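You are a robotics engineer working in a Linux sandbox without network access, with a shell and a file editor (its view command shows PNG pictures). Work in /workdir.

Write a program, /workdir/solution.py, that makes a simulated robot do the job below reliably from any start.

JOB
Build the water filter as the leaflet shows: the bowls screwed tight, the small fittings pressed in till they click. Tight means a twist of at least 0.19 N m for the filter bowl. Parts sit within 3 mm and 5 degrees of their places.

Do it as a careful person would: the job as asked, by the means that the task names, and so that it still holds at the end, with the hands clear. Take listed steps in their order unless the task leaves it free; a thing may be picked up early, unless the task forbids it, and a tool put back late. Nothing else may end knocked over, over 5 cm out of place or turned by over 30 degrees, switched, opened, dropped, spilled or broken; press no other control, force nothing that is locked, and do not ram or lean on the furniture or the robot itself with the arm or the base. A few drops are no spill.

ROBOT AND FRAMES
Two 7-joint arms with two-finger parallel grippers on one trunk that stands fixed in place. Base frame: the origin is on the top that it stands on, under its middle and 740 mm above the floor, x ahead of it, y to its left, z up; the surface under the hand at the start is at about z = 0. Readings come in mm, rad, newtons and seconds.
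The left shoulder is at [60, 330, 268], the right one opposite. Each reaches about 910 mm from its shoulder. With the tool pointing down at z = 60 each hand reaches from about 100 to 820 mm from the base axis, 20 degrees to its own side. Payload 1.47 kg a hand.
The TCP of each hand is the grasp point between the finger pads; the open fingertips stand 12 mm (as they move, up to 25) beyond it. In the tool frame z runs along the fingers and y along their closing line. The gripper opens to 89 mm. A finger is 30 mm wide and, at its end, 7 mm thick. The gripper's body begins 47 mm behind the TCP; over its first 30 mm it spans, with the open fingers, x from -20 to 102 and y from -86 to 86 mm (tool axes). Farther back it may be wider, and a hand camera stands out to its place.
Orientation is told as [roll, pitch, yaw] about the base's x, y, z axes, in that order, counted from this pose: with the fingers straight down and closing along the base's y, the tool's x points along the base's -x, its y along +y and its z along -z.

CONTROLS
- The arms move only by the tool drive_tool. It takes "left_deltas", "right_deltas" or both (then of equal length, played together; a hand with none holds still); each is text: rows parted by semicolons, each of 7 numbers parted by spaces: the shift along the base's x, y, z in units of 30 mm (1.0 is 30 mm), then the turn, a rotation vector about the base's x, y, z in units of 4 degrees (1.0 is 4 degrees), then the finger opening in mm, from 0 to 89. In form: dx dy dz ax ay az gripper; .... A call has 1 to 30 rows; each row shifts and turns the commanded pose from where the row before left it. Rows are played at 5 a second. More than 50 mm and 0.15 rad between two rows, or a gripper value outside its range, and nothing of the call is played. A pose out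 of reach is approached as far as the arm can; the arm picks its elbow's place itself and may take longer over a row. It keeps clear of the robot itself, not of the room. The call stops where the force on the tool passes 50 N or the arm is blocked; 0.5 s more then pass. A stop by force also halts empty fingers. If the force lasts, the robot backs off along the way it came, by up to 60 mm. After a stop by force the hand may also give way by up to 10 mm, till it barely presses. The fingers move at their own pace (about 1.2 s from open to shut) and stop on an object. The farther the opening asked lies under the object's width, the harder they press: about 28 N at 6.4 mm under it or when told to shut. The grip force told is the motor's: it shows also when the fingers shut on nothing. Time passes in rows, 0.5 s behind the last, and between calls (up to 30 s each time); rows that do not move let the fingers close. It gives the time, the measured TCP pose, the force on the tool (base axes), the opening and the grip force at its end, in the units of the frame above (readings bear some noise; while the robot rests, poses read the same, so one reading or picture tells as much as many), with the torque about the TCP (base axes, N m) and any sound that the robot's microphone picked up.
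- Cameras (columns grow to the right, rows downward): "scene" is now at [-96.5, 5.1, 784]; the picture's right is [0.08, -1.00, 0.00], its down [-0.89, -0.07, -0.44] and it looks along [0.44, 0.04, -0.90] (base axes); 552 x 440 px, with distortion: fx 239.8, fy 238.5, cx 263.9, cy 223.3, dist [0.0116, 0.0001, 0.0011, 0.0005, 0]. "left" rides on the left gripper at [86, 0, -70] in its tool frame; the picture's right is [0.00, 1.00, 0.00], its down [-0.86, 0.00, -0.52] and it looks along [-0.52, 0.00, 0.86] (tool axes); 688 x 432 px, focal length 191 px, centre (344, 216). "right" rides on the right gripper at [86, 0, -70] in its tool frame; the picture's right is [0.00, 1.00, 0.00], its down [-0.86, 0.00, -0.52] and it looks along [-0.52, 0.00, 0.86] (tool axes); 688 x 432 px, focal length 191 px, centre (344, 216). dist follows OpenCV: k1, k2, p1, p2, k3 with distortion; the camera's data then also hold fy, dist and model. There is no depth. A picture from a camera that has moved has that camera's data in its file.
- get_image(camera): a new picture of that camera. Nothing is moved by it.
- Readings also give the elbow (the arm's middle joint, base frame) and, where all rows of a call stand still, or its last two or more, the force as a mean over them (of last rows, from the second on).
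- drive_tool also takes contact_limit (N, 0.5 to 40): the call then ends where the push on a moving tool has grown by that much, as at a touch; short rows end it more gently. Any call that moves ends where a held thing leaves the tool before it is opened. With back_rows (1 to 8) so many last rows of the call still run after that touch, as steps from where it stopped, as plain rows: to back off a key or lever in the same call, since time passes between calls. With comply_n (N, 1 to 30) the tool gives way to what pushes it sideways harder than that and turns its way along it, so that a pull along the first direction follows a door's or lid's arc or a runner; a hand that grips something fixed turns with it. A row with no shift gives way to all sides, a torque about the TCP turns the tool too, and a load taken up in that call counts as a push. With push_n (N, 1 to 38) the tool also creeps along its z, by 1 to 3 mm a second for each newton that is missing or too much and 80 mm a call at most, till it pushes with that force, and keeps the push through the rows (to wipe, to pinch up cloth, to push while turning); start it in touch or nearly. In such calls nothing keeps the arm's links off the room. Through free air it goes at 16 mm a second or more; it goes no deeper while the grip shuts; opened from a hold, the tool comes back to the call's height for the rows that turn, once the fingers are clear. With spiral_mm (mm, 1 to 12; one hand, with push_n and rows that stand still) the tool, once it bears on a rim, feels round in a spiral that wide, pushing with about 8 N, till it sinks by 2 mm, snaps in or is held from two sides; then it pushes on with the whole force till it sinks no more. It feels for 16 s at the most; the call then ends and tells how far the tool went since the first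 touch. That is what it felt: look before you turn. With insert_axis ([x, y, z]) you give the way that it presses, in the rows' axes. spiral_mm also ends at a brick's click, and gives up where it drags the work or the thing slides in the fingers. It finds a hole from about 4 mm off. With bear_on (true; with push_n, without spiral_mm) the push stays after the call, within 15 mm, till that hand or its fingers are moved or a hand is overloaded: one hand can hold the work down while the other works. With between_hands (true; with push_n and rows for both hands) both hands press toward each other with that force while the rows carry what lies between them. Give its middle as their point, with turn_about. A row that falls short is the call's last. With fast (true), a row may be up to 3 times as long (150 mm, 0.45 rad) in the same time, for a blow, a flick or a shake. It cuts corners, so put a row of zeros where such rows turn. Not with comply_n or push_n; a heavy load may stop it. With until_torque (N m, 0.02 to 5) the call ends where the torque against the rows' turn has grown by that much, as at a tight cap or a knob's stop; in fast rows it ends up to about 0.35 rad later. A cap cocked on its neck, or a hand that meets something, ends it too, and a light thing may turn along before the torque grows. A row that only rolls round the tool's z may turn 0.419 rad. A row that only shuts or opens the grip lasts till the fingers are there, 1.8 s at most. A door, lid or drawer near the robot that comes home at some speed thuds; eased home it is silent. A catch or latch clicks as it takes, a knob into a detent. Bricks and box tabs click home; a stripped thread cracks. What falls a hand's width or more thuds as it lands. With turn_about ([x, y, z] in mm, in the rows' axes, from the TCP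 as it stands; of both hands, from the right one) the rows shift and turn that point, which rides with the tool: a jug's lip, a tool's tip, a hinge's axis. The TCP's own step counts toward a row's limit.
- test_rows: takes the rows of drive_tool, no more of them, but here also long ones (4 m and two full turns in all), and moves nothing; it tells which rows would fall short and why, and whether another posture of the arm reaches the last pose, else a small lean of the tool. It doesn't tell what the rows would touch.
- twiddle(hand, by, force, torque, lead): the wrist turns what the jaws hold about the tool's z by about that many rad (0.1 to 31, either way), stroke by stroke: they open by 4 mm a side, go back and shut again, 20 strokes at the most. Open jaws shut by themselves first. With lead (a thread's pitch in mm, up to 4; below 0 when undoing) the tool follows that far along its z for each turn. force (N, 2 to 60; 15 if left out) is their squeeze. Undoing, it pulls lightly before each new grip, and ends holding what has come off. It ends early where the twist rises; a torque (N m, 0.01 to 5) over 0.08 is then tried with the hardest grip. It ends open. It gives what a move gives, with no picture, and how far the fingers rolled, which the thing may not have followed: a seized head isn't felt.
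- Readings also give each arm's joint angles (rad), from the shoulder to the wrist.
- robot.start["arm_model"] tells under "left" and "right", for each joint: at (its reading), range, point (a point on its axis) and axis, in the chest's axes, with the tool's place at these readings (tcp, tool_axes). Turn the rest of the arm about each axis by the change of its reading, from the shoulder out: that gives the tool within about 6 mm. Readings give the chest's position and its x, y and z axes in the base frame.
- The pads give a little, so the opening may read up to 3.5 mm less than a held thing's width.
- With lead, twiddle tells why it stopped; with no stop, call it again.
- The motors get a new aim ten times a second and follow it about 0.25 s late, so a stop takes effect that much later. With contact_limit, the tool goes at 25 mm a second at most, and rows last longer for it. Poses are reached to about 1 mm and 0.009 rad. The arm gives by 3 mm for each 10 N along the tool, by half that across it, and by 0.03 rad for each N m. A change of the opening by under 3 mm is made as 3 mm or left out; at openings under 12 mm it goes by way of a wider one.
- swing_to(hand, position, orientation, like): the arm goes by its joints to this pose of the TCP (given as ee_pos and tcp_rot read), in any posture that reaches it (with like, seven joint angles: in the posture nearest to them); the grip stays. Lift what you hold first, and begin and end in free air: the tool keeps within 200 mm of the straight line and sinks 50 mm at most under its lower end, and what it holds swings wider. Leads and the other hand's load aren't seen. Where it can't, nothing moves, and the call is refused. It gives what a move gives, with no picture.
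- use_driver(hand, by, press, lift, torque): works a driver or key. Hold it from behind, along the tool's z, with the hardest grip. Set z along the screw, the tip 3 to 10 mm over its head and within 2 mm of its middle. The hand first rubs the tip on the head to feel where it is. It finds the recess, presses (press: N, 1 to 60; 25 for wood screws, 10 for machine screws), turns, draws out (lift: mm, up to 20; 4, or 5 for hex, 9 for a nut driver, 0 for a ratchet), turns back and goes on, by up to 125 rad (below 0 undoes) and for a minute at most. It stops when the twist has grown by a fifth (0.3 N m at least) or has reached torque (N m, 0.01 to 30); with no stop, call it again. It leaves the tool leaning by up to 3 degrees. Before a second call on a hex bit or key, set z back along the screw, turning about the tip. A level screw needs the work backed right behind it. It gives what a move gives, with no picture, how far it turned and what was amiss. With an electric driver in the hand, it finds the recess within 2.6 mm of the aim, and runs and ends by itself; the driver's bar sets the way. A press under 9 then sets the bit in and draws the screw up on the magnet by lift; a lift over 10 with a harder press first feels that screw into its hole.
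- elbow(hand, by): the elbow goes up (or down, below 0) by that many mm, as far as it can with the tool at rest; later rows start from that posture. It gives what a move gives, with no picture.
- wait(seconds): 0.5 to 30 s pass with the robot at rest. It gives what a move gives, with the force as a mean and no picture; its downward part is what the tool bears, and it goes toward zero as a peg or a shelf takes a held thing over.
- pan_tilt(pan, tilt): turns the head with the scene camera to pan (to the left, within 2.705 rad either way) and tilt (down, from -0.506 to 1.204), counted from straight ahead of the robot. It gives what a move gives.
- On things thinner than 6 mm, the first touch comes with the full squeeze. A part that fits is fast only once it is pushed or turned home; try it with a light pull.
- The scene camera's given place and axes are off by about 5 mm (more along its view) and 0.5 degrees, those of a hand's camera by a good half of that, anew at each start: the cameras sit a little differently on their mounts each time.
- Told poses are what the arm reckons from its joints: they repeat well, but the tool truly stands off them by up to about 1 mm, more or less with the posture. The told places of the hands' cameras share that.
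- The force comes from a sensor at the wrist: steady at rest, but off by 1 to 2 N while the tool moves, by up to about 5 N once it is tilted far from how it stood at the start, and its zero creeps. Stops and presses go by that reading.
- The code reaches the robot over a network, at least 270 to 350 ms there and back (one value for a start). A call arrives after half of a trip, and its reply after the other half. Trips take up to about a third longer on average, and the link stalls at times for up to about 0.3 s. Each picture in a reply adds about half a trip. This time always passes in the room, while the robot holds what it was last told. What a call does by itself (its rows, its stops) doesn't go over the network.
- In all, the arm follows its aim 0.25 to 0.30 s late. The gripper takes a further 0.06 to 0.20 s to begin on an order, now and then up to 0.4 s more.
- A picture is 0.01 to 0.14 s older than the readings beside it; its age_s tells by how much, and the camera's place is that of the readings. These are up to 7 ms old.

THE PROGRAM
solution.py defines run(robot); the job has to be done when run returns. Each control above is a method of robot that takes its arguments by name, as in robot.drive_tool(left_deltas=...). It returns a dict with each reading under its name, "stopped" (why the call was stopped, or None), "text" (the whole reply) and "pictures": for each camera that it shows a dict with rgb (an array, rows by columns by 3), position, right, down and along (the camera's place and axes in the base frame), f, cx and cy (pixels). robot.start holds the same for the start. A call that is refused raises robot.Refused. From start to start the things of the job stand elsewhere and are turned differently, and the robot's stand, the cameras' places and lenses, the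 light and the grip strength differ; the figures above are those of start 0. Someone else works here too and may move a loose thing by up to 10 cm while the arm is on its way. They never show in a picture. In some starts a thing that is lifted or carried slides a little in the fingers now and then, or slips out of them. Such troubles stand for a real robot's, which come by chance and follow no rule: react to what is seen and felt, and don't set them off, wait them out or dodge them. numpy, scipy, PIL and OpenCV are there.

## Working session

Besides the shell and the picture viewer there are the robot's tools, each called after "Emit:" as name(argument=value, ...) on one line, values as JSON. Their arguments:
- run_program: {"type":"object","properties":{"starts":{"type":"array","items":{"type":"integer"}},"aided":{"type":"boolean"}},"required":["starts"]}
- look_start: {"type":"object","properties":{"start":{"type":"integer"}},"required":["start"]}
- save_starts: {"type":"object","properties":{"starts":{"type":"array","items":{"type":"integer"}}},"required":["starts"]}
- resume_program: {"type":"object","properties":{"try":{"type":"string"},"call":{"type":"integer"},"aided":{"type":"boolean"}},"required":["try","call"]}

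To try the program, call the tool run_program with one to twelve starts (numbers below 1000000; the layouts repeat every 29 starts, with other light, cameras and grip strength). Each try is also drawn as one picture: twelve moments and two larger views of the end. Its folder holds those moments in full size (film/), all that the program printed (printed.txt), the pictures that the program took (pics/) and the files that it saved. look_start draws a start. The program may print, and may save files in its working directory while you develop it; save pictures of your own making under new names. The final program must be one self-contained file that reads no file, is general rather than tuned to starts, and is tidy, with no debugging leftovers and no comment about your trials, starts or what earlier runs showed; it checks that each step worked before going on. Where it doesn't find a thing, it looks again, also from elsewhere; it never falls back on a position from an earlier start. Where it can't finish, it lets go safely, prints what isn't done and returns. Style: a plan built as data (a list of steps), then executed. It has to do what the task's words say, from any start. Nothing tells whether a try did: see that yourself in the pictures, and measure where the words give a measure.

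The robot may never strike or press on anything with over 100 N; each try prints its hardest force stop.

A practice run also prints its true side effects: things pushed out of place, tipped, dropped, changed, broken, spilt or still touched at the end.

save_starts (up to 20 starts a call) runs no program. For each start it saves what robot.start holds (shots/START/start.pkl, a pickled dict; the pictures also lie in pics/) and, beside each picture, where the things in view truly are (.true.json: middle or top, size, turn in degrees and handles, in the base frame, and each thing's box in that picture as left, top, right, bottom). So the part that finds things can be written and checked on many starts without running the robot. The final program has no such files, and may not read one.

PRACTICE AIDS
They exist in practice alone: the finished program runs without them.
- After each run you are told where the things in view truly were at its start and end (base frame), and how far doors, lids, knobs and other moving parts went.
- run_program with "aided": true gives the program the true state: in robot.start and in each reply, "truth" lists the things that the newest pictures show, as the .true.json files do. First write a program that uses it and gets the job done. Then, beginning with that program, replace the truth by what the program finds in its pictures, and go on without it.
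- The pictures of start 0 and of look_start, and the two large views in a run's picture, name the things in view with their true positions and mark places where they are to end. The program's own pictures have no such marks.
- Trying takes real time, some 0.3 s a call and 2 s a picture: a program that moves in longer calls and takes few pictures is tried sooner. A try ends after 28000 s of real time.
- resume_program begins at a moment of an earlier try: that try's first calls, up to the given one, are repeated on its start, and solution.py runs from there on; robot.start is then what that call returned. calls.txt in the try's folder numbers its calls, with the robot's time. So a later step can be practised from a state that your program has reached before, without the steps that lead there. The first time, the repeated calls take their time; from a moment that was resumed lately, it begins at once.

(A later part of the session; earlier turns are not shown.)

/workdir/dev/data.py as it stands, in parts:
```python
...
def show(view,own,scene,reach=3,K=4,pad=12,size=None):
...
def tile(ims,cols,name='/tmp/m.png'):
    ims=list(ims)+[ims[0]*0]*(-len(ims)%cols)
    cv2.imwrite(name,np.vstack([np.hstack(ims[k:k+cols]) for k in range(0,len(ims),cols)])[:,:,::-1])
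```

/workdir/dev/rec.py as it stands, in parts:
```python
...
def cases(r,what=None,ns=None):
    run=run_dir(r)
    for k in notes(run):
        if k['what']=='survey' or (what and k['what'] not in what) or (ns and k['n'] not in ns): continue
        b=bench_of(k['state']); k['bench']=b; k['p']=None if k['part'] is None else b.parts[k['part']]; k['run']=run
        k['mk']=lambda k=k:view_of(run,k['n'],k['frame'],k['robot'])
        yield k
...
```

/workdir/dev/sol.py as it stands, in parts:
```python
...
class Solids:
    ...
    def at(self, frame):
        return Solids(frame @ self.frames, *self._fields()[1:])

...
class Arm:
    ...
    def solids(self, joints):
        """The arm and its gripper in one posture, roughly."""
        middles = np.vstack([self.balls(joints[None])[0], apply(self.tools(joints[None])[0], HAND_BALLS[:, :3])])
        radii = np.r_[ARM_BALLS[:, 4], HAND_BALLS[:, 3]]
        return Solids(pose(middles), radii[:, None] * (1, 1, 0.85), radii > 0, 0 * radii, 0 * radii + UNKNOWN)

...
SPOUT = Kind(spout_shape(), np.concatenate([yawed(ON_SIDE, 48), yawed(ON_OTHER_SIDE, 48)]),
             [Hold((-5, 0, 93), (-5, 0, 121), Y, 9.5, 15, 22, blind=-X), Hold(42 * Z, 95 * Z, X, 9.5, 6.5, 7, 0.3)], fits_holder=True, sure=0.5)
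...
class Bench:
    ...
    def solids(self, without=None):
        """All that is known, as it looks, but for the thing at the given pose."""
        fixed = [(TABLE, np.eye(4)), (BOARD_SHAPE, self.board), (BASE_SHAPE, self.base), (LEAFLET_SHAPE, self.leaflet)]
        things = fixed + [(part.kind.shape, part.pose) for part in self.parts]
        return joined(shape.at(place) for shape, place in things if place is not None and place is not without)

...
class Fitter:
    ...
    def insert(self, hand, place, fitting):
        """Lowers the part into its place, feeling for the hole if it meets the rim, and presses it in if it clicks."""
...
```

View /tmp/m.png

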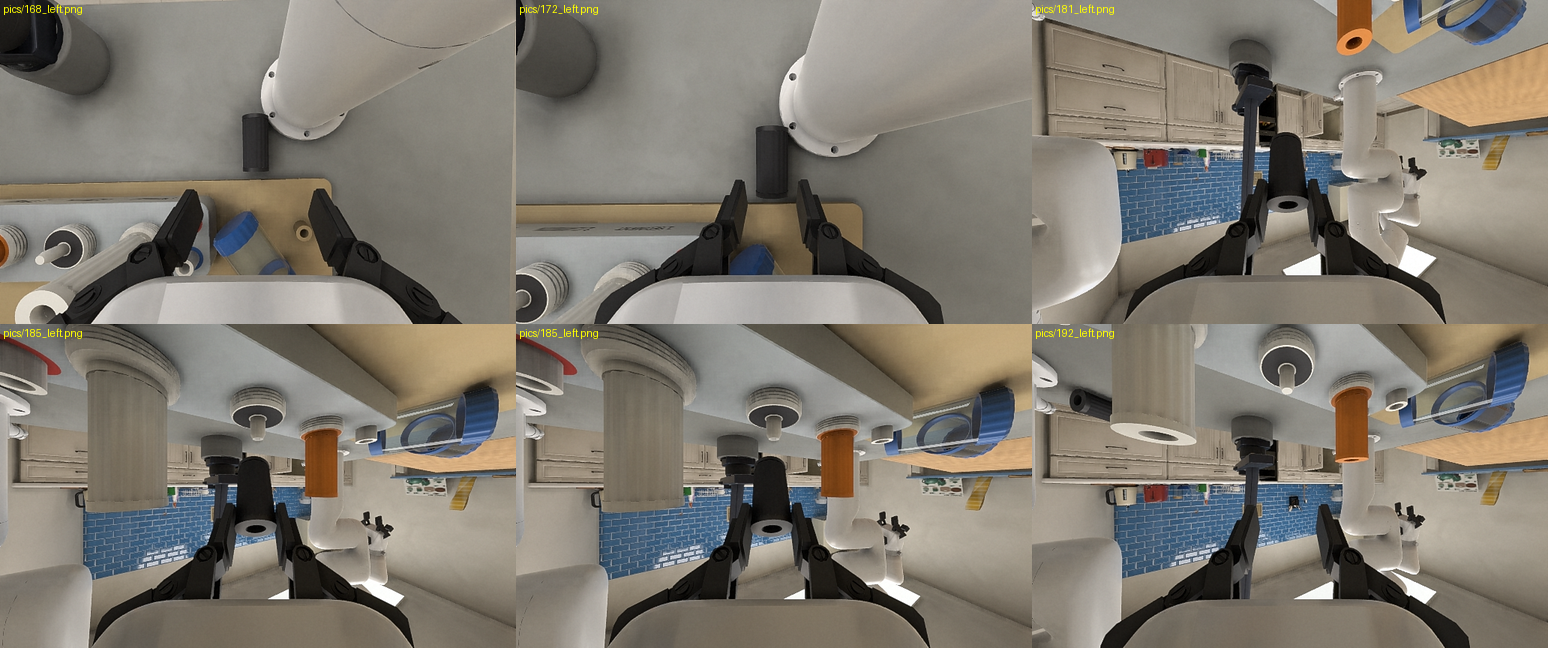

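```bash
cd /workdir; grep -n "" runs/017_start55/brief.txt | cut -c1-200 | sed -n 140,215p | grep -v "round\|stroke"
```

```text
140:[505] MOVE inlet elbow left 60>30@-75 cam up w 35.5 [405.  35.  16.] -> [368. 311.   9.] via t1173 cpu156
141:[520]   recheck  0.92/95 [-0.3 -0.9  0.1][-0.5 -0.1  2.2] err[ 0.6 -1.5 -0.2] tilt91/90
144:[524]   recheck  0.94/104 [ 0.1 -0.2  0.1][-0.1 -0.4 -0. ] err[ 0.7 -1.8 -0.2] tilt90/90
145:[527]   grip gap 35.6 off [0.5 0.6 0.7] F [-0.9  1.6 -0.8]
146:[531]   in_hand 0.89/130 [ 0.1 -0.2 -0.5][0.  0.1 0. ] err[ 0.3 -0.5 -0.6] tilt0/0
147:[531]   sight 0.97/110 [ 0.2 -1.4 -0.5][-0.  -0.1  0.2]
148:[534]   in_hand 0.89/129 [ 0.  -0.1 -0.4][-0.   0.1  0. ] err[ 0.6 -0.  -0.7] tilt0/1
149:[534]   sight 0.92/120 [ 0.4 -1.5 -0.4][-0.  -0.1  0.2]
150:[536]   down [-0.4  0.2  0.2] F [-1.4  0.6  0.1] gap 35.6 []
151:[541]   recheck  0.95/91 [ 0.1 -1.1  0.2][-0.3  0.3 -0.2] err[ 0.8 -1.5 -0.4] tilt0/0
152:[541] MOVE inlet elbow left 30>30@1 cam up w 15.5 [368. 310.  10.] -> [266. 177.  42.] final t1241 cpu157
153:[546]   recheck  0.96/86 [-1.1  0.7  0. ][-0.3  0.2  0.6] err[-0.5  0.2 -0.4] tilt4/0
155:[550]   recheck  0.95/103 [-0.1 -0.3 -0. ][-0.5  0.6  0.4] err[ 0.1 -0.1 -0.8] tilt3/0
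156:[553]   grip gap 16.1 off [-0.6 -0.1  0.6] F [-1.3  0.7  0.1]
157:[557]   in_hand 0.95/125 [ 0.2 -0.1 -0. ][ 0.   0.7 -0. ] err[-0.6 -0.6 -0.8] tilt1/2
158:[557]   sight 0.83/328 [-0.5  0.  -0.3][ 0. -0.  0.]
159:[560]   in_hand 0.91/123 [ 0.2 -0.  -0. ][ 0.   0.6 -0. ] err[-0.6 -0.6 -0.5] tilt0/2
160:[560]   sight 0.80/267 [-0.4 -0.3 -0.2][ 0.  -0.   0.1]
161:[562]   down [ 0.6  0.1 10. ] F [-1.2  1.1 -1. ] gap 16.1 []
162:[563]   spiral [ 0.5 -0.6  0.9] F [-1.8  1.   0.4] gap 16.1 []
163:[564]   press [ 0.5 -0.5 -0.7] F [-1.4  1.   0. ] gap 16.1 ['snap']
164:[569]   sight 0.83/389 [-0.8 -0.5 -0. ][0.  0.  0.1]
165:[569]   confirm  0.79/54 [-0.1 -0.4  0.5][-0.   0.   1.7] err[-1.5  0.   0.6] tilt0/0
166:[569] MOVE flow knob left 0>0@110 cam up w 25.5 [338. 137.   8.] -> [ 225. -106.   46.] final t1292 cpu160
167:[574]   recheck  0.93/40 [-0.6 -0.6  0. ][ 0.2 -0.1 -0. ] err[ 1.5 -1.1  0. ] tilt0/0
169:[578]   recheck  0.89/61 [-0.6  0.4 -0.1][ 0.1  0.6 -0.7] err[ 0.9 -0.7 -0.1] tilt1/0
170:[581]   grip gap 25.5 off [ 0.2 -0.1 -0.7] F [-1.4  0.5 -0.3]
171:[585]   in_hand 0.92/75 [-0.4 -0.2 -1.1][ 0.  -0.9  0. ] err[ 0.3 -0.7  0.6] tilt1/1
172:[585]   sight 0.82/319 [-0.1 -1.3 -0.1][-0. -0.  0.]
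173:[588]   in_hand 0.85/75 [-0.6 -0.1 -1. ][-0.  -1.1  0. ] err[-0.4 -1.1 -0.5] tilt0/1
174:[588]   sight 0.69/289 [ 0.  -0.9 -0.1][-0. -0. -0.]
175:[590]   down [-0.8  0.2  7.8] F [-3.9  0.8 -0.7] gap 25.5 []
176:[591]   spiral [-8.3  1.1  1.4] F [ 0.6 -4.8  5. ] gap 25.5 []
177:[594]   in_hand 0.85/75 [ 0.2  0.  -0.4][-0.  -0.8 -0. ] err[ 0.2 -1.  -0.2] tilt1/1
178:[594]   sight 0.46/290 [-7.4  0.  -0.1][ 0.   0.  -0.1]
179:[597]   in_hand 0.85/75 [ 0.3  0.  -0.5][-0.  -0.8 -0. ] err[-0.3 -1.   0.2] tilt0/2
180:[597]   sight 0.56/297 [-7.3  0.1  0.2][ 0.   0.  -0.1]
181:[599]   down [-0.2  0.2 11.9] F [-1.4  0.8 -0.6] gap 25.3 []
182:[600]   spiral [-8.9  1.1  1.2] F [-2.4  3.3 12.9] gap 25.3 []
183:[603]   in_hand 0.83/73 [ 0.3 -0.1 -0.2][-0.  -0.7 -0. ] err[-0.5 -1.7  1. ] tilt1/1
184:[603]   sight 0.20/283 [-6.1  1.9 -0.2][-0.  0.  0.]
185:[609] TROUBLE the base or the board is not where it was
186:[643] SURVEY 8 base [239.   35.5   8. ] leaflet True | flow k err[ 1.5 -1.   0. ] tilt0/0 | spout err[ 1.3  0.6 -2.2] tilt8/8
187:[643] MOVE flow knob right 0>0@92 cam up w 25.5 [337. 137.   8.] -> [ 211. -103.   46.] final t1462 cpu181
188:[647]   recheck  0.93/40 [-0.9  0.9  0. ][0.2 1.3 0.2] err[ 0.6 -0.   0.1] tilt1/0
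190:[651]   recheck  0.95/61 [-0.4 -0.1 -0. ][ 0.5 -0.3  7.9] err[ 0.1 -0.1 -0. ] tilt1/0
191:[654]   grip gap 26.0 off [ 0.3 -0.4  0. ] F [ 1.  -0.1 -0.3]
192:[658]   in_hand 0.87/74 [-0.3 -0.2  0.9][ 0.  -0.3  0. ] err[-0.8 -0.7 -0.7] tilt0/0
193:[658]   sight 0.74/271 [-0.7 -0.2  0.1][-0. -0.  0.]
194:[661]   in_hand 0.84/74 [-0.3 -0.   0.9][-0.  -0.5  0. ] err[-0.2 -0.7 -0.5] tilt0/0
195:[661]   sight 0.69/313 [-0.8 -0.3 -0. ][-0.   0.   0.1]
196:[663]   down [-0.6 -0.1  7.6] F [-1.6  0.4 -0.6] gap 26.0 []
197:[664]   spiral [-1.   0.2  0.6] F [ 1.  -0.2  0.2] gap 26.0 []
198:[665]   press [ -0.2   3.  -11.8] F [-7.7 -2.2 22.1] gap 25.5 ['snap']
199:[670]   sight 0.74/293 [ 0.  -0.1  0. ][-0. -0.  0.]
200:[670]   confirm  0.94/44 [-1.5 -0.2 -1.3][ 0.  -0.1 -0. ] err[ 0.2 -0.7 -1.3] tilt0/0
201:[670] MOVE spout right 7>15@-3 cam low w 9.5 [403. -48.  10.] -> [ 255. -105.   42.] final t1529 cpu188
202:[674]   recheck  0.74/184 [-1.   2.1  0. ][-0.4 -0.1 -0. ] err[ 0.3  2.7 -2.2] tilt7/8
203:[678]   recheck  0.80/214 [-0.5  0.5  0.2][-0.1  0.5 -0.8] err[ 0.1  3.1 -1. ] tilt6/8
204:[681]   grip gap 9.9 off [ 0.6  0.6 -0.6] F [ 0.6  0.4 -0.1]
205:[685]   in_hand 0.75/250 [-0.3 -0.2  0.6][ 0.   0.1 -0. ] err[ 1.5 -0.6 -1.2] tilt0/2
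206:[685]   sight 0.73/532 [-0.3  0.5 -0.2][-0.   0.   0.1]
207:[688]   in_hand 0.72/251 [-0.  -0.1  0.6][ 0.   0.5 -0. ] err[ 1.5 -0.1 -1.9] tilt1/2
208:[688]   sight 0.73/572 [-0.3  0.2 -0.4][-0.  0.  0.]
209:[690]   down [ 0.6  0.2 -0.1] F [ 1.8 -0.2 -0.1] gap 9.9 []
210:[691]   press [ 3.2  0.2 -1.8] F [ 1.1 -0.4 -0.2] gap 9.9 ['snap']
211:[696]   sight 0.68/478 [-0.2 -0.2 -0. ][-0.   0.   0.1]
212:[696]   confirm  0.70/179 [ 1.2  0.4 -1.6][-0.   0.1 -0.1] err[ 0.4 -0.2 -1.6] tilt0/0
213:[701] END t1592 cpu191 real2797 rss217
```

```bash
cd /workdir; cat dev/harness.py
```

```text
import sys,os,json,pickle,time,traceback,re,shutil
sys.path.insert(0,'/workdir/dev')
import sol
from sol import *
np.set_printoptions(precision=1,suppress=True,linewidth=220)
LIMIT=5
class Spy:
    def __init__(s,r,start): s.r=r; s.start=start; s.Refused=r.Refused; s.n=0; s.truth=[]; s.pic=None; s.alltruth=[]; s.log=open('log.txt','w')
    def __getattr__(s,name):
        def f(**k):
            s.n+=1
            try: x=getattr(s.r,name)(**k)
            except s.Refused as e: s.log.write(f'{s.n} {name} REFUSED {e}\n'); raise
            if 'truth' in x and name=='get_image': s.truth=x['truth']
            if name=='get_image': s.alltruth=s.alltruth[-11:]+[x.get('truth') or []]; s.pic=(s.n,k['camera']); x['pictures'][k['camera']]['n']=s.n
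            h=k.get('hand') or ('left' if 'left_deltas' in k else 'right' if 'right_deltas' in k else None)
            opt={a:b for a,b in k.items() if a not in('left_deltas','right_deltas','position','orientation','like','hand')}
            line=f'{s.n} t{x.get("time",0):.0f} {name} {h or ""} {opt or ""}'
            if h:
                if name=='drive_tool': rows=k[h+'_deltas'].split(';'); line+=f' rows{len(rows)} g{rows[0].split()[-1][:4]}'
                line+=f' p{np.array(x[h+"_ee_pos"])} r{np.array(x[h+"_tcp_rot"])/DEG} F{np.array(x[h+"_ft_force"])} M{x[h+"_moment"]} gap{x[h+"_finger_gap"]}/{x[h+"_gripper_force"]}'
                if name=='swing_to': line+=' dq%.2f'%np.abs(np.array(x[h+'_joint angles'])-k['like']).max()
            line+=' '+' || '.join(l for l in x['text'].split('\n') if l and not re.match(r'(time|left_|right_|chest|head pan|truth|(left|right) joints allow|picture|camera)',l))[:420]*(name!='get_image')
            s.log.write(line+'\n'); s.log.flush(); return x
        return f
def err(spy,part,P):
    key=part.name.split()[-1] if 'cartr' not in part.name else part.name
    ts=[t for t in spy.truth if key in t['name']]
    if not ts: return ''
    c=apply(P,[part.kind.middle+(1.85*Z if part.kind is KNOB else 0)])[0]; t=min(ts,key=lambda t:np.linalg.norm(t['centre']-c))
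    tilt=angle_between(P[:3,2],Z)/DEG
    return f'err{c-t["centre"]} tilt{tilt:.0f}/{t["tilt"]}'
def delta(a,b,at=None):
    at=np.zeros(3) if at is None else at
    return f'{apply(a,[at])[0]-apply(b,[at])[0]}{rotvec(a[:3,:3]@b[:3,:3].T)/DEG}'
def state(f):
    b=f.bench
    return dict(base=b.base,board=b.board,leaflet=b.leaflet,parts=[{k:v for k,v in vars(p).items() if k!='kind'} for p in b.parts],hands=[(h.mount,h.opening) for h in f.body.hands],
                active=f.body.active.name,doubt=f.in_doubt,readings={k:v for k,v in f.body.readings.items() if k not in('pictures','truth')})
def restore(f,st):
    b=f.bench; b.base,b.board,b.leaflet=st['base'],st['board'],st['leaflet']; f.in_doubt=st['doubt']
    for p,d in zip(b.parts,st['parts']): vars(p).update(d)
    for h,(m,o) in zip(f.body.hands,st['hands']): h.mount,h.opening=m,o; f.body.active=h if h.name==st['active'] else f.body.active
def run(robot):
    t0=time.time(); st=None; start=robot.start; shutil.copy('/workdir/dev/sol.py','sol_copy.py')
    if 'arm_model' not in start or start['time']>1:
        cfg=json.load(open('/workdir/dev/resume.json')); st=pickle.load(open(f'/workdir/runs/{cfg["try"]}/state_{cfg["call"]}.pkl','rb')); start=st['readings']
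    spy=Spy(robot,start); F=[]; T=[]; notes=open('notes.pkl','wb')
    if st: spy.n=cfg['call']
    brief=open('brief.txt','w')
    def say(*a,loud=False):
        line=f'[{spy.n}] '+' '.join(map(str,a)); spy.log.write('#### '+line+'\n'); brief.write(line+'\n'); brief.flush()
        if loud: print(line,flush=True)
    def note(what,**k):
        p=k.get('part'); h=k.get('hand'); v=k.get('view')
        if v is not None:
            pickle.dump(dict(what=what,n=v.picture['n'],cam=spy.pic[1],frame=v.frame,robot=v.robot._fields(),f=v.f,state=state(F[0]),part=p and F[0].bench.parts.index(p),truth=spy.truth,
                        **{a:(tuple(b) if a=='found' else [tuple(x) for x in b] if a=='fits' else b) for a,b in k.items() if a in('found','fits','before','held','tool','known','goal')}),notes); notes.flush()
        if what=='begin':
            F.append(k['fitter'])
            if st: restore(F[0],st)
        elif what=='state': pickle.dump(state(F[0]),open(f'state_{spy.n}.pkl','wb'))
        elif what=='move':
            m=k['move']; A,B=m.start@m.grasp,m.goal@m.grasp
            say('MOVE',p.name,m.hand.name,'%.0f>%.0f@%.0f'%(np.arccos(-A[2,2].clip(-1,1))/DEG,np.arccos(-B[2,2].clip(-1,1))/DEG,np.arctan2(-B[1,2],-B[0,2])/DEG),'cam','up' if A[2,0]>0 else 'low','w',m.width,m.start[:3,3].round(),'->',m.goal[:3,3].round(),'final' if k['final'] else 'via','t%.0f cpu%.0f'%(F[0].body.readings['time'],time.process_time()))
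        elif what in('recheck','top','round','confirm'): f=k['found']; say(' ',what,p.name if what=='round' else '','%.2f/%d'%(f.match,f.seen),delta(f.pose,k['before'],p.kind.middle),err(spy,p,f.pose))
        elif what=='in_hand':
            f=max(k['fits'],key=lambda f:f.match); say('  in_hand',*['%.2f/%d'%(f.match,f.seen) for f in k['fits']],delta(inverse(k['tool'])@f.pose,k['held'],p.kind.middle),err(spy,p,f.pose))
        elif what=='sight': f=k['found']; say('  sight %.2f/%d'%(f.match,f.seen),delta(f.pose@inverse(k['known'])@k['goal'],k['goal']))
        elif what=='grip': say('  grip gap',h.gap,'off',(h.tool-k['pick'])[:3,3],'F',h.force)
        elif what in('down','spiral','press'): say(' ',what,(h.tool-k['place'])[:3,3],'F',h.force,'gap',h.gap,F[0].body.sounds)
        elif what=='fine': pass
        elif what=='trouble':
            say('TROUBLE',k['text']); T.append(1)
            if len(T)>=LIMIT: raise RuntimeError('too many troubles')
        elif what=='survey':
            pickle.dump(dict(what=what,views=[(v.picture['n'],v.frame,v.robot._fields()) for v in k['views']],state=state(F[0]),truth=spy.alltruth),notes); notes.flush()
            b=F[0].bench; keep=spy.truth; spy.truth=[t for ts in spy.alltruth[-len(k['views']):] for t in ts]
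            say('SURVEY',len(k['views']),'base',None if b.base is None else b.base[:3,3],'leaflet',b.leaflet is not None,'|',' | '.join(p.name[:6]+' '+('NONE' if p.pose is None else err(spy,p,p.pose)) for p in b.loose())); spy.truth=keep
        elif what=='stroke': say('  stroke %.1f'%k['turn'],k['firm'],h.tool[:3,3],'F',h.force,'M',h.moment[2])
        elif what=='end': say('END t%.0f cpu%.0f real%.0f rss%.0f'%(F[0].body.readings['time'],time.process_time(),time.time()-t0,__import__('resource').getrusage(0).ru_maxrss/1e3),loud=True)
        else: say(what,{a:b for a,b in k.items() if isinstance(b,(str,int,float,tuple))})
    sol.note=note
    try: sol.run(spy)
    except RuntimeError as e: say('ABORT',e,loud=True)
    except Exception: say(traceback.format_exc()[-700:],loud=True)
```

```bash
cd /workdir; grep -E "^(590|591|599|600|663|664|665|562|563|564|230|231) " runs/017_start55/log.txt | cut -c1-600; echo; grep -h -A1 -E "^\[[0-9]+\]   down" runs/017_start*/brief.txt | grep -B1 spiral | grep -v "^--" | cut -c1-110 | paste - - | head -50
```

```text
230 t522 drive_tool left {'contact_limit': 4.0} rows17 g27.0 p[263.7  48.6 139.3] r[  -0.1  -36.7 -149.4] F[ 0.5  1.  -1.2] M[-0.09, -0.04, 0.06] gap34.3/26.0 stopped in row 8 (left hand): the force on the tool changed by as much as was asked; the commanded pose now lies on the row's line, as far along as the tool got
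231 t541 drive_tool left {'push_n': 9, 'spiral_mm': 4, 'insert_axis': [0, 0, -1]} rows1 g27.0 p[262.5  44.8 125.3] r[  -1.4  -37.8 -150.3] F[-10.8   3.   10.7] M[-0.03, 0.54, 0.03] gap34.3/26.4 the left tool went since the first touch: [-1.2, -3.4, -1.5]
562 t1276 drive_tool left {'contact_limit': 4.0} rows16 g7.50 p[277.9 177.   96.1] r[ 0.2 29.   0.6] F[-1.2  1.1 -1. ] M[-0.13, -0.09, 0.07] gap16.1/22.2 stopped in row 9 (left hand): the force on the tool changed by as much as was asked; the commanded pose now lies on the row's line, as far along as the tool got
563 t1283 drive_tool left {'push_n': 9, 'spiral_mm': 4, 'insert_axis': [0, 0, -1]} rows1 g7.50 p[277.8 176.3  87. ] r[ 0.6 29.3  2.1] F[-1.8  1.   0.4] M[-0.12, -0.12, 0.06] gap16.1/22.2 the left tool went since the first touch: [-0.4, -0.8, 0.2] || stopped in row 1 (left hand): it sank and bears again, or is held from two sides; the commanded pose is now the measured one
564 t1285 drive_tool left {'contact_limit': 26.0} rows14 g7.50 p[277.8 176.4  85.4] r[ 0.1 29.8  1.5] F[-1.4  1.   0. ] M[-0.14, 0.04, 0.1] gap16.1/22.0 heard: snap || stopped in row 8 (left hand): the force on the tool changed by as much as was asked; the commanded pose now lies on the row's line, as far along as the tool got
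590 t1333 drive_tool left {'contact_limit': 4.0} rows15 g17.5 p[ 222.9 -110.5   83.3] r[-0.1  0.9 75.3] F[-3.9  0.8 -0.7] M[-0.11, -0.15, 0.02] gap25.5/27.4 stopped in row 9 (left hand): the force on the tool changed by as much as was asked; the commanded pose now lies on the row's line, as far along as the tool got
591 t1350 drive_tool left {'push_n': 9, 'spiral_mm': 4, 'insert_axis': [0, 0, -1]} rows1 g17.5 p[ 215.4 -109.6   76.9] r[-0.9  1.3 72.8] F[ 0.6 -4.8  5. ] M[-0.11, -0.25, -0.01] gap25.5/27.2 the left tool went since the first touch: [-7.6, 1.3, 0.0]
599 t1362 drive_tool left {'contact_limit': 4.0} rows15 g17.5 p[ 216.3 -109.    87.1] r[ 0.1  1.9 75.1] F[-1.4  0.8 -0.6] M[-0.11, -0.22, 0.01] gap25.3/27.1 stopped in row 7 (left hand): the force on the tool changed by as much as was asked; the commanded pose now lies on the row's line, as far along as the tool got
600 t1380 drive_tool left {'push_n': 9, 'spiral_mm': 4, 'insert_axis': [0, 0, -1]} rows1 g17.5 p[ 207.6 -108.1   76.4] r[-0.6  1.7 73.9] F[-2.4  3.3 12.9] M[0.09, -0.2, 0.01] gap25.3/26.6 the left tool went since the first touch: [-7.3, 1.0, -0.4]
663 t1516 drive_tool right {'contact_limit': 4.0} rows15 g17.5 p[ 208.1 -107.8   84.8] r[-0.1  0.8 75. ] F[-1.6  0.4 -0.6] M[-0.03, 0.2, 0.0] gap26.0/27.4 stopped in row 9 (right hand): the force on the tool changed by as much as was asked; the commanded pose now lies on the row's line, as far along as the tool got
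664 t1519 drive_tool right {'push_n': 9, 'spiral_mm': 4, 'insert_axis': [0, 0, -1]} rows1 g17.5 p[ 207.7 -107.5   77.8] r[ 0.1  0.3 75. ] F[ 1.  -0.2  0.2] M[-0.01, 0.13, 0.0] gap26.0/27.4 the right tool went since the first touch: [-0.3, 0.0, -6.1] || stopped in row 1 (right hand): it sank and bears again, or is held from two sides; the commanded pose is now the measured one
665 t1523 drive_tool right {'contact_limit': 26.0} rows14 g17.5 p[ 208.5 -104.7   65.4] r[ 0.1  0.1 75.2] F[-7.7 -2.2 22.1] M[0.05, 0.38, -0.02] gap25.5/26.2 heard: snap

[436]   down [-0.5  0.5 12.3] F [-1.2  0.2  1.3] gap 18.4 []	[437]   spiral [-2.2 -1.1  1. ] F [ 6.  -1.6  5.9] gap 18.8 []
[469]   down [ 0.5  0.6 21.9] F [0.  0.3 0. ] gap 35.6 []	[470]   spiral [ -6.5   8.6 -10.4] F [-0.1  0.6  1.1] gap 35.6 []
[495]   down [-0.2 -0.2 11.9] F [-1.3  0.3  0.8] gap 26.0 []	[496]   spiral [-2.  -1.7  1.9] F [-0.3  0.5  1.1] gap 26.0 []
[591]   down [-0.6 -0.5 10.1] F [-1.2 -0.6  0.2] gap 25.5 []	[592]   spiral [-4.6 -0.2  1.5] F [-4.5 -0.8  1.5] gap 25.5 []
[485]   down [-0.9 -0.7 10.1] F [-1.3  0.3  0.1] gap 25.2 []	[486]   spiral [-3.4  0.6  1.7] F [-1.7 -0.4  1.1] gap 25.2 []
[512]   down [ 0.6 -1.  12.3] F [-1.   0.5  0.3] gap 9.9 []	[513]   spiral [-1.  -5.  -1.9] F [-0.9  0.5 -0.2] gap 9.9 []
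[489]   down [-1.6  0.   7.1] F [-2.6 -1.6 -0.6] gap 25.6 []	[490]   spiral [-1.4  1.4  1. ] F [-4.5 -2.7  7.3] gap 25.6 []
[408]   down [-1.2 -0.9  5.5] F [-3.3 -0.5  0. ] gap 25.5 []	[409]   spiral [-2.1  0.2  2.1] F [-2.7  0.2  1.1] gap 25.5 []
[435]   down [ 0.4 -0.3  9.8] F [-1.1  0.7  0.1] gap 9.9 []	[436]   spiral [0.5 0.5 8.8] F [-1.4 -0.7  7.3] gap 9.9 []
[571]   down [ 0.2  0.2 10.9] F [-0.7 -0.3  0.5] gap 9.9 []	[572]   spiral [ 1.3 -0.1  6.9] F [-1.2  0.5  7.1] gap 9.9 []
[230]   down [ 0.5  0.9 14.2] F [ 0.5  1.  -1.2] gap 34.3 []	[231]   spiral [-0.7 -2.9  0.2] F [-10.8   3.   10.7] gap 34.3 []
[498]   down [ 0.7  0.4 10. ] F [ 1.6  0.6 -0.4] gap 18.7 []	[499]   spiral [ 0.7 -0.4 -0.5] F [ 6.5 -5.3  9.1] gap 18.7 []
[562]   down [ 0.6  0.1 10. ] F [-1.2  1.1 -1. ] gap 16.1 []	[563]   spiral [ 0.5 -0.6  0.9] F [-1.8  1.   0.4] gap 16.1 []
[590]   down [-0.8  0.2  7.8] F [-3.9  0.8 -0.7] gap 25.5 []	[591]   spiral [-8.3  1.1  1.4] F [ 0.6 -4.8  5. ] gap 25.5 []
[599]   down [-0.2  0.2 11.9] F [-1.4  0.8 -0.6] gap 25.3 []	[600]   spiral [-8.9  1.1  1.2] F [-2.4  3.3 12.9] gap 25.3 []
[663]   down [-0.6 -0.1  7.6] F [-1.6  0.4 -0.6] gap 26.0 []	[664]   spiral [-1.   0.2  0.6] F [ 1.  -0.2  0.2] gap 26.0 []
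[458]   down [0.1 0.4 8.7] F [ 0.1 -0.3  2.1] gap 15.9 []	[459]   spiral [-0.6 -0.3  0.2] F [0.6 0.1 3.2] gap 15.9 []
[486]   down [ 0.  -0.5 11.2] F [ 0.  -0.5  2. ] gap 25.5 []	[487]   spiral [-1.6 -0.8  1. ] F [ 0.4 -0.5  3. ] gap 25.5 []
```

```bash
cd /workdir; cat > dev/piv.py <<'EOF'
import sys,glob,re
for f in sorted(glob.glob('/workdir/runs/%s/brief.txt'%sys.argv[1])):
    mv=None; first=False
    for l in open(f):
        if ' MOVE ' in l: mv=' '.join(l.split('[')[1].split(']')[1].split()[1:]); 
        m=re.search(r'in_hand (.*?) \[(.*?)\]\[(.*?)\] err\[(.*?)\] tilt(\d+)/(\d+)',l)
        if m:
            a,b=int(m[5]),int(m[6]); b=min(b,180-b) if 'cartr' in mv else b; a=min(a,180-a) if 'cartr' in mv else a
            r=[float(x) for x in m[3].split()]; s=[float(x) for x in m[2].split()]; e=[float(x) for x in m[4].split()]
            if abs(a-b)>3 or abs(r[1])>4 or max(map(abs,s))>3.5 or max(map(abs,e))>2.6: print(f.split('/')[3],l.split()[0],mv[:44],'|',m[1],s,r[1],'err',e,a,b)
EOF
python3 dev/piv.py '01[47]_*' | cut -c1-200
```

```text
014_start0 [202] bowl right 0>0@-95 cam up w 56.0 | 0.56/428 0.62/432 0.79/405 [-0.0, 0.0, 6.6] -0.2 err [1.4, -0.2, -0.9] 0 0
014_start0 [416] inlet elbow right 38>52@-45 cam low w 35.5 | 0.93/112 [3.9, 0.1, 2.1] 0.2 err [0.2, 0.9, 0.9] 0 2
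014_start0 [498] spout left 8>0@-92 cam low w 9.5 | 0.63/220 [1.2, 0.0, -1.3] 1.3 err [1.2, 0.9, -3.2] 1 3
014_start22 [682] spout left 7>0@-88 cam low w 9.5 | 0.64/237 [-0.7, -0.3, -0.5] -0.0 err [3.3, 0.0, -4.1] 0 4
014_start22 [685] spout left 7>0@-88 cam low w 9.5 | 0.67/224 [-1.8, -0.2, -0.5] -0.1 err [5.4, -0.0, -2.9] 0 4
014_start22 [692] spout left 7>0@-88 cam low w 9.5 | 0.49/205 [-0.9, 0.4, 0.9] -0.9 err [10.3, -1.9, -10.1] 1 12
014_start22 [695] spout left 7>0@-88 cam low w 9.5 | 0.48/197 [-2.8, 0.3, 1.2] -0.9 err [13.0, -1.1, -11.7] 1 13
014_start22 [698] spout left 7>0@-88 cam low w 9.5 | 0.54/187 [-4.4, 0.2, 1.1] -1.6 err [17.0, -0.7, -12.9] 2 14
014_start22 [705] spout left 7>0@-88 cam low w 9.5 | 0.79/193 [-2.9, 0.8, 0.8] -1.2 err [18.8, 1.2, -15.0] 1 14
014_start22 [708] spout left 7>0@-88 cam low w 9.5 | 0.81/188 [-0.4, -0.1, 0.3] 0.2 err [18.3, 1.4, -15.3] 0 15
014_start4 [488] inlet elbow right 30>30@-0 cam up w 15.5 | 0.87/131 [-0.7, -0.0, 0.1] 0.3 err [-1.6, -0.2, -0.7] 0 4
014_start4 [491] inlet elbow right 30>30@-0 cam up w 15.5 | 0.83/129 [-0.2, 0.1, 0.2] 0.1 err [-1.3, 0.0, -1.0] 0 4
014_start4 [548] spout left 9>0@-42 cam low w 9.5 | 0.46/209 [-1.6, -0.4, 1.4] -0.9 err [2.9, 0.5, -7.0] 0 4
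014_start4 [551] spout left 9>0@-42 cam low w 9.5 | 0.50/206 [-1.8, -0.1, 1.4] -1.0 err [5.0, 0.8, -8.1] 1 4
014_start4 [558] spout left 9>0@-42 cam low w 9.5 | 0.45/196 [-1.9, 0.2, 1.3] -0.7 err [9.5, -1.8, -14.2] 1 12
014_start4 [561] spout left 9>0@-42 cam low w 9.5 | 0.43/187 0.43/187 0.66/201 [-17.7, -0.1, 2.6] -6.6 err [27.0, -1.5, -17.4] 7 13
014_start4 [564] spout left 9>0@-42 cam low w 9.5 | 0.68/196 [-0.5, -0.0, 0.3] -0.4 err [25.0, -2.3, -21.0] 0 20
014_start4 [571] spout left 9>0@-42 cam low w 9.5 | 0.64/188 [-4.2, 0.6, 0.5] -0.8 err [33.9, 1.0, -32.6] 1 35
014_start4 [574] spout left 9>0@-42 cam low w 9.5 | 0.75/167 [-2.2, 0.2, 0.5] -0.4 err [35.3, 1.4, -34.6] 0 37
014_start4 [785] spout left 9>0@-90 cam up w 9.5 | 0.60/307 [-2.2, -0.0, -0.0] -0.4 err [0.3, 4.4, 0.0] 90 91
014_start4 [788] spout left 9>0@-90 cam up w 9.5 | 0.51/306 [0.0, -0.0, 0.7] 1.2 err [-0.1, 4.6, -1.0] 91 91
014_start6 [103] orange cartridge right 60>30@90 cam up w 35. | 0.80/139 [0.4, -0.0, -0.0] -0.6 err [0.1, -0.2, -2.8] 1 1
014_start6 [469] bowl right 52>38@-30 cam up w 56.0 | 0.12/385 0.31/388 0.71/411 [-6.0, -0.1, 4.2] -10.4 err [-1.0, 0.2, -1.7] 10 11
014_start6 [716] spout left 8>0@-91 cam low w 9.5 | 0.49/210 [0.4, 0.4, -0.6] 0.9 err [7.3, 0.1, -11.2] 1 12
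014_start6 [719] spout left 8>0@-91 cam low w 9.5 | 0.45/216 [-1.8, 0.0, -0.3] -0.1 err [8.3, -0.2, -10.8] 0 11
014_start6 [725] spout left 8>0@-91 cam low w 9.5 | 0.43/213 0.43/213 0.70/220 [-15.1, 1.5, 1.2] -5.5 err [25.2, 0.4, -13.4] 6 14
014_start6 [728] spout left 8>0@-91 cam low w 9.5 | 0.64/194 [-3.4, -0.3, 1.3] -1.9 err [26.6, 0.1, -16.9] 2 19
014_start6 [965] spout left 41>52@-90 cam low w 9.5 | 0.73/277 [-2.4, 0.1, 0.3] -2.0 err [-1.0, -1.0, -4.2] 2 1
014_start6 [972] spout left 41>52@-90 cam low w 9.5 | 0.47/268 [0.1, -0.1, 0.5] -0.1 err [-1.4, 5.8, -28.6] 0 4
014_start6 [975] spout left 41>52@-90 cam low w 9.5 | 0.47/265 [0.6, -0.0, 0.7] 0.5 err [-2.0, 6.6, -29.0] 1 4
014_start6 [981] spout left 41>52@-90 cam low w 9.5 | 0.40/260 0.40/260 0.43/271 0.43/271 [0.5, -0.2, 2.4] -0.5 err [-1.5, 8.4, -29.9] 1 3
014_start6 [984] spout left 41>52@-90 cam low w 9.5 | 0.42/271 0.42/271 0.41/267 0.41/267 [0.7, -0.0, 0.0] 0.1 err [-1.5, 9.6, -28.8] 0 3
014_start6 [1048] spout right 7>15@-60 cam up w 9.5 | 0.49/294 [-0.6, -0.0, -0.2] -0.2 err [-1.2, 2.1, -4.5] 90 88
014_start6 [1051] spout right 7>15@-60 cam up w 9.5 | 0.47/293 [-0.2, -0.4, -0.3] 0.3 err [-1.2, 1.9, -4.5] 89 87
017_start30 [357] bowl right 62>38@-15 cam up w 56.0 | 0.66/380 0.59/410 0.71/392 [3.4, 0.2, 0.9] -4.7 err [1.4, -0.2, -0.3] 5 5
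017_start30 [461] inlet elbow right 60>30@120 cam up w 35.5 | 0.82/137 [0.6, -0.0, -0.6] 0.3 err [0.9, -0.8, -0.0] 0 4
017_start30 [464] inlet elbow right 60>30@120 cam up w 35.5 | 0.60/136 0.70/117 0.65/139 0.75/117 [0.8, -0.2, -3.5] -3.2 err [1.4, -1.3, -0.6] 3 14
017_start30 [467] inlet elbow right 60>30@120 cam up w 35.5 | 0.66/139 0.75/118 [0.2, -0.1, -0.4] -0.1 err [1.2, -0.7, -0.7] 0 16
017_start32 [517] spout left 4>0@-96 cam up w 9.5 | 0.91/276 [0.4, 0.0, 0.4] 0.9 err [4.4, -0.3, 0.4] 1 6
017_start32 [520] spout left 4>0@-96 cam up w 9.5 | 0.90/276 [1.0, -0.0, 0.3] 1.1 err [5.7, 0.1, 1.1] 0 5
017_start34 [78] white cartridge right 15>15@30 cam low w 35. | 0.48/165 0.61/161 0.46/165 0.63/145 [-5.1, -0.5, 2.9] 0.4 err [-3.7, -1.7, -1.3] 1 1
017_start34 [81] white cartridge right 15>15@30 cam low w 35. | 0.38/110 0.59/135 0.42/110 0.82/165 [4.8, 0.4, -2.1] -0.3 err [0.5, 0.5, -0.6] 0 0
017_start34 [117] orange cartridge left 30>60@-150 cam low w 3 | 0.89/94 [1.4, -0.0, -1.2] 0.3 err [-0.0, -0.4, 2.7] 1 1
017_start34 [613] spout left 8>0@75 cam up w 9.5 | 0.85/285 [-0.0, -0.1, 0.4] 0.3 err [-0.2, -0.6, -2.7] 0 1
017_start34 [616] spout left 8>0@75 cam up w 9.5 | 0.91/285 [0.3, -0.1, 0.4] 0.4 err [0.2, 0.1, -2.9] 0 1
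017_start37 [396] inlet elbow right 6>15@-30 cam up w 39.0 | 0.70/122 0.76/116 [-0.4, 0.7, 0.6] 0.1 err [1.1, -0.9, -1.0] 90 96
017_start37 [399] inlet elbow right 6>15@-30 cam up w 39.0 | 0.73/121 [-0.8, 0.7, 0.7] 0.6 err [0.9, -0.3, -1.7] 90 96
017_start37 [507] spout left 4>0@168 cam up w 9.5 | 0.60/263 [0.3, 0.2, 0.7] 0.6 err [9.1, 0.4, -2.0] 0 2
017_start37 [510] spout left 4>0@168 cam up w 9.5 | 0.63/263 [0.5, 0.0, 0.5] 0.7 err [9.8, 1.1, -1.8] 0 2
017_start37 [517] spout left 4>0@168 cam up w 9.5 | 0.66/260 [0.9, -0.1, 0.7] 0.7 err [14.0, -0.4, -8.2] 1 3
017_start37 [520] spout left 4>0@168 cam up w 9.5 | 0.59/263 [-1.3, -0.1, 0.2] -0.7 err [11.5, -0.2, -8.9] 2 4
017_start37 [525] spout left 4>0@168 cam up w 9.5 | 0.59/261 [-1.6, 0.1, 0.3] -0.7 err [9.9, 0.3, -8.3] 1 3
017_start37 [528] spout left 4>0@168 cam up w 9.5 | 0.58/263 [1.8, 0.1, 0.7] 1.3 err [14.2, -0.1, -8.5] 2 3
017_start50 [77] white cartridge right 30>60@45 cam up w 35.0 | 0.59/141 0.74/108 [5.0, -0.1, -1.3] -1.1 err [3.4, 3.3, -4.9] 1 1
017_start50 [80] white cartridge right 30>60@45 cam up w 35.0 | 0.29/137 0.57/110 0.29/136 0.58/111 [2.6, -0.1, -0.7] -3.9 err [4.2, 5.0, -7.1] 4 1
017_start50 [83] white cartridge right 30>60@45 cam up w 35.0 | 0.16/113 0.40/137 0.20/97 0.42/110 [1.8, -0.0, -0.3] -3.9 err [5.4, 5.5, -7.7] 4 5
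017_start50 [393] inlet elbow right 15>15@0 cam low w 15.5 | 0.58/86 0.59/68 0.56/85 0.74/65 [-5.6, -0.2, 2.9] 6.8 err [-4.0, 0.0, -2.1] 90 92
017_start50 [396] inlet elbow right 15>15@0 cam low w 15.5 | 0.35/85 0.65/63 0.49/86 0.72/58 [4.3, -0.3, 0.4] 2.7 err [-0.3, 1.0, -4.1] 90 92
017_start50 [399] inlet elbow right 15>15@0 cam low w 15.5 | 0.44/87 0.75/48 [-0.0, -0.1, -0.1] 0.2 err [0.2, 0.3, -3.2] 90 92
017_start50 [511] spout left 2>0@-74 cam up w 9.5 | 0.78/283 [-0.5, 0.2, 0.6] 0.9 err [6.8, 0.2, 1.5] 1 8
017_start50 [514] spout left 2>0@-74 cam up w 9.5 | 0.75/285 [0.1, 0.1, 0.6] 1.2 err [8.1, 0.3, 1.2] 0 7
017_start50 [520] spout left 2>0@-74 cam up w 9.5 | 0.68/280 [1.1, -0.5, 1.2] 1.2 err [8.6, -1.7, -6.2] 1 6
017_start50 [523] spout left 2>0@-74 cam up w 9.5 | 0.59/283 [-1.4, -0.5, 0.4] -0.6 err [5.7, -2.3, -4.8] 2 6
017_start50 [529] spout left 2>0@-74 cam up w 9.5 | 0.76/239 [1.0, -0.2, 0.1] 0.3 err [8.0, -2.5, -5.4] 0 6
017_start50 [532] spout left 2>0@-74 cam up w 9.5 | 0.65/261 [-0.4, -0.2, 0.5] -0.7 err [7.0, -2.1, -6.5] 1 6
017_start51 [430] spout left 4>0@-38 cam up w 9.5 | 0.51/271 [0.1, -0.2, 1.5] 0.0 err [10.6, 0.8, -3.8] 0 2
017_start51 [433] spout left 4>0@-38 cam up w 9.5 | 0.60/281 [1.1, -0.3, 1.4] 0.5 err [11.2, 0.7, -3.3] 1 3
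017_start51 [440] spout left 4>0@-38 cam up w 9.5 | 0.54/279 [-0.1, 0.1, -0.1] 0.5 err [13.3, 0.4, -22.1] 1 1
017_start51 [443] spout left 4>0@-38 cam up w 9.5 | 0.48/282 [0.6, 0.1, -0.0] 1.1 err [13.3, 0.8, -22.4] 1 1
017_start51 [448] spout left 4>0@-38 cam up w 9.5 | 0.51/282 [0.6, -0.1, -0.3] 0.9 err [13.8, 0.8, -22.0] 1 1
017_start51 [451] spout left 4>0@-38 cam up w 9.5 | 0.51/281 [-2.1, -0.1, -0.7] -0.9 err [11.1, 0.3, -21.7] 2 2
017_start55 [152] black cartridge left 30>60@30 cam up w 35.0 | 0.08/120 0.54/154 0.14/133 0.55/152 [-4.3, 0.0, 4.3] -1.5 err [14.5, 6.1, -6.4] 1 40
017_start55 [155] black cartridge left 30>60@30 cam up w 35.0 | 0.17/118 0.47/152 0.29/120 0.47/144 [-0.5, -0.2, -0.1] -0.3 err [14.5, 6.6, -6.3] 0 39
017_start55 [222] black cartridge left 30>60@30 cam up w 35.0 | 0.20/114 0.39/154 0.40/112 0.54/132 [-8.2, -0.1, 12.9] -15.8 err [1.2, 0.2, -4.9] 15 30
017_start55 [225] black cartridge left 30>60@30 cam up w 35.0 | 0.12/112 0.35/153 0.64/110 0.76/126 [-12.7, 0.1, 10.4] -22.8 err [0.5, 0.4, 0.9] 23 31
017_start55 [228] black cartridge left 30>60@30 cam up w 35.0 | 0.78/113 [-0.6, 0.2, 1.9] -0.2 err [-0.4, -1.1, -0.4] 0 8
```

```bash
cd /workdir; grep -A8 "MOVE spout" runs/017_start{37,51,32,34}/brief.txt | cut -d/ -f2,3- | cut -c1-150 | grep -v "round\|sight" | head -44; cat dev/data.py | head -40; python3 - <<'EOF'
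import sys; sys.path.insert(0,'/workdir/dev')
from rec import *
k=next(cases('017_start37',['in_hand'],[507]))
print([t for t in k['truth'] if 'spout' in t['name']])
EOF
```

```text
017_start37/brief.txt:[492] MOVE spout left 4>0@168 cam up w 9.5 [403. -49.  10.] -> [ 267. -105.   42.] final t1076 cpu64
017_start37/brief.txt-[496]   recheck  0.86/190 [-2.3  5.5 -0. ][ 0.6 -0.9 -3.7] err[ 0.2  8.5 -0.4] tilt5/8
017_start37/brief.txt-[500]   recheck  0.87/194 [-0.3  0.5 -0.1][ 0.5 -0.1 -1. ] err[-0.1  9.  -0.5] tilt5/8
017_start37/brief.txt-[503]   grip gap 9.9 off [-0.6 -0.4  0.7] F [-0.7  0.5  0. ]
017_start37/brief.txt-[507]   in_hand 0.60/263 [0.3 0.2 0.7][ 0.   0.6 -0. ] err[ 9.1  0.4 -2. ] tilt0/2
017_start37/brief.txt-[510]   in_hand 0.63/263 [0.5 0.  0.5][ 0.   0.7 -0. ] err[ 9.8  1.1 -1.8] tilt0/2
017_start37/brief.txt-[512]   down [ 0.6 -1.  12.3] F [-1.   0.5  0.3] gap 9.9 []
--
017_start37/brief.txt:[577] MOVE spout right 41>52@-75 cam up w 9.5 [421. -58.  19.] -> [404. -50.  10.] via t1248 cpu89
017_start37/brief.txt-[580]   recheck  0.55/184 [-1.   0.7 -0.2][1.2 0.8 0.4] err[ 0.   1.9 -1.5] tilt94/93
017_start37/brief.txt-[584]   recheck  0.68/189 [-0.3 -1.4 -0.3][ 1.7  1.1 -0.7] err[0.2 0.9 0.6] tilt97/93
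017_start37/brief.txt-[587]   grip gap 9.9 off [ 0.3 -0.6  0.3] F [0.  0.7 0.1]
017_start37/brief.txt-[592]   in_hand 0.61/226 [-0.  -0.4  0. ][0.  0.1 0. ] err[ 0.9 -1.8 -1.1] tilt0/1
017_start37/brief.txt-[595]   in_hand 0.57/221 [ 0.1 -0.4  0.5][0.  0.3 0. ] err[ 0.4 -1.4 -2.2] tilt0/1
017_start37/brief.txt-[597]   down [ 0.2  0.7 -0.3] F [0.1 0.4 0.2] gap 9.9 []
--
017_start37/brief.txt:[602] MOVE spout right 15>15@-0 cam low w 9.5 [403. -50.  10.] -> [ 268. -105.   42.] final t1315 cpu90
017_start37/brief.txt-[607]   recheck  0.65/183 [7.7 4.9 0.1][-1.   0.4 -1. ] err[ 7.9  3.7 -0.4] tilt1/0
017_start37/brief.txt-[611]   recheck  0.65/221 [ 1.1 -2.1  0.2][-0.8  0.6 -3.1] err[ 9.   1.6 -0.2] tilt2/0
017_start37/brief.txt-[614]   grip gap 9.9 off [ 0.1  0.2 -0. ] F [-0.6 -0.2  0.6]
017_start37/brief.txt-[619]   in_hand 0.80/267 [0.3 0.3 0.6][-0.1  0.2  0. ] err[-0.2  0.4 -1.7] tilt0/1
017_start37/brief.txt-[622]   in_hand 0.78/267 [0.5 0.3 0.8][-0.1  0.4  0. ] err[ 0.4  1.  -2.3] tilt0/1
017_start37/brief.txt-[624]   down [0.9 0.5 0.1] F [-0.7  0.3  1. ] gap 9.9 []
--
017_start51/brief.txt:[415] MOVE spout left 4>0@-38 cam up w 9.5 [353. -99.  10.] -> [ 218. -154.   42.] final t942 cpu56
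017_start51/brief.txt-[419]   recheck  0.84/194 [-2.1  6.3 -0.1][ 0.6 -0.7 -1.7] err[-0.3 10.  -0.5] tilt5/8
017_start51/brief.txt-[423]   recheck  0.87/209 [-0.   0.9 -0.1][-0.5 -0.1 -0.6] err[-0.3 10.9 -0.6] tilt4/8
017_start51/brief.txt-[426]   grip gap 9.9 off [0.3 0.1 0.9] F [-0.3  0.3 -0.2]
017_start51/brief.txt-[430]   in_hand 0.51/271 [ 0.1 -0.2  1.5][ 0.  0. -0.] err[10.6  0.8 -3.8] tilt0/2
017_start51/brief.txt-[433]   in_hand 0.60/281 [ 1.1 -0.3  1.4][ 0.   0.5 -0. ] err[11.2  0.7 -3.3] tilt1/3
017_start51/brief.txt-[435]   down [ 0.4 -0.3  9.8] F [-1.1  0.7  0.1] gap 9.9 []
--
017_start51/brief.txt:[499] MOVE spout right 20>20@-112 cam low w 0.0 [313. 312.  -3.] -> [336. 367.  -3.] via t1118 cpu101
017_start51/brief.txt-[503]   recheck  0.00/0 [0. 0. 0.][0. 0. 0.] err[-83.  470.6 -17.1] tilt89/93
017_start51/brief.txt-[507]   recheck  0.00/0 [0. 0. 0.][0. 0. 0.] err[-83.  470.6 -17.1] tilt89/93
017_start51/brief.txt-[550] SURVEY 8 base [195.6 -14.3   8. ] leaflet True | spout err[ 1.1  1.1 -0.8] tilt93/93
017_start51/brief.txt:[550] MOVE spout left 33>60@75 cam low w 9.5 [ 343. -109.   20.] -> [318. 261.   9.] via t1245 cpu122
017_start51/brief.txt-[555]   recheck  0.76/256 [-0.5 -0.6 -0.3][ 0.1  0.2 -0.5] err[ 0.6  0.5 -1.2] tilt93/93
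017_start51/brief.txt-[559]   recheck  0.83/353 [ 0.3  0.5 -0.1][ 0.7 -0.3  0.2] err[ 0.8  0.9 -1. ] tilt94/93
017_start51/brief.txt-[562]   grip gap 9.9 off [ 0.2 -0.   0.2] F [-1.1  0.1 -0.2]
017_start51/brief.txt-[566]   in_hand 0.79/354 [-0.2  0.3  0.2][ 0.1 -0.8 -0. ] err[-0.3  0.3 -1. ] tilt1/1
017_start51/brief.txt-[569]   in_hand 0.80/354 [-0.2  0.2  0.3][ 0.1 -0.8 -0. ] err[-0.3  0.1 -0.9] tilt0/0
017_start51/brief.txt-[571]   down [ 0.2  0.2 10.9] F [-0.7 -0.3  0.5] gap 9.9 []
--
from sol import *
import pickle,glob
np.set_printoptions(precision=2,suppress=True,linewidth=190)
STARTS=[0,1,3,4,6,7,12,13,18,19,21,22]
def load(s): return pickle.load(open(sorted(glob.glob(f'/workdir/runs/01[12]_start{s}/survey.pkl'))[-1],'rb'))
def cam(P): return pose(P['position'],np.column_stack([P['right'],P['down'],P['along']]))
def toolof(v): r=v['read'];h=v['hand']; return pose(r[h+'_ee_pos'],tool_turn(*r[h+'_tcp_rot']))
def truths(d):
    th={}
    for v in d['views']:
        for t in v['truth']: th[(t['name'],tuple(t['centre']))]=t
    return list(th.values())
def proj(C,pts):
    q=apply(inverse(C),np.atleast_2d(pts)); return q[:,:2]/q[:,2:]*191.2+(344,216),q[:,2]
TABLE=block((-200,800),(-700,750),(-20,0),GREY)
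def mkview(v,arms=None,mount=CAMERA_MOUNT,told=False):
    T=cam(v['P'])@inverse(CAMERA_MOUNT) if told else toolof(v); r=v['read']
    rob=(fingers(r[v['hand']+'_finger_gap'])+PALM[:2]).at(T)
    w=View(v['P'],T@mount,rob); w.tool=T; w.hand=v['hand']; return w
def show(view,own,scene,reach=3,K=4,pad=12,size=None):
    own=own[own.colours!=GLASS]; e=view.edges(own,scene,reach)
    uv,_=view.project(own.skin(10)); c=(uv.max(0)+uv.min(0))/2; r=(uv.max(0)-uv.min(0)).max()/2+pad
    if size: K=size/(2*r)
    M=np.array([[K,0,K*(r-c[0])],[0,K,K*(r-c[1])]]); n=size or int(2*r*K)
    im=cv2.warpAffine(view.rgb,M,(n,n),flags=cv2.INTER_CUBIC)
    if e:
        for p,q,f in zip(view.project(e.points)[0],e.pixels,e.found):
            a=tuple((M@[*p,1]).round().astype(int)); b=tuple((M@[*q,1]).round().astype(int))
            if f: cv2.line(im,a,b,(255,0,255),1)
            cv2.circle(im,a,1,(0,255,0) if f else (255,0,0),-1)
    return im
def tile(ims,cols,name='/tmp/m.png'):
    ims=list(ims)+[ims[0]*0]*(-len(ims)%cols)
    cv2.imwrite(name,np.vstack([np.hstack(ims[k:k+cols]) for k in range(0,len(ims),cols)])[:,:,::-1])
[{'name': 'filter spout', 'centre': [235.0, -105.0, 155.0], 'size': [20.0, 67.0, 134.0], 'yaw': -89.0, 'tilt': 2, 'foot_top_z': [87.0, 223.0]}]
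```

```bash
cd /workdir; cat > dev/t_sp.py <<'EOF'
import sys; sys.path.insert(0,'/workdir/dev')
from rec import *
ims=[]
for r,ns in (('017_start37',[496,500,507,607]),('017_start51',[419,423,430,559])):
    for k in cases(r,['recheck','in_hand'],ns):
        v=k['mk'](); P=k['found'][0] if 'found' in k else max(k['fits'],key=lambda f:f[1])[0]
        ims.append(show(v,SPOUT.shape.at(P),k['bench'].solids(k['p'].pose),2,size=390))
tile(ims,4)
EOF
OMP_NUM_THREADS=1 python3 dev/t_sp.py
```

```text
(no output)
```

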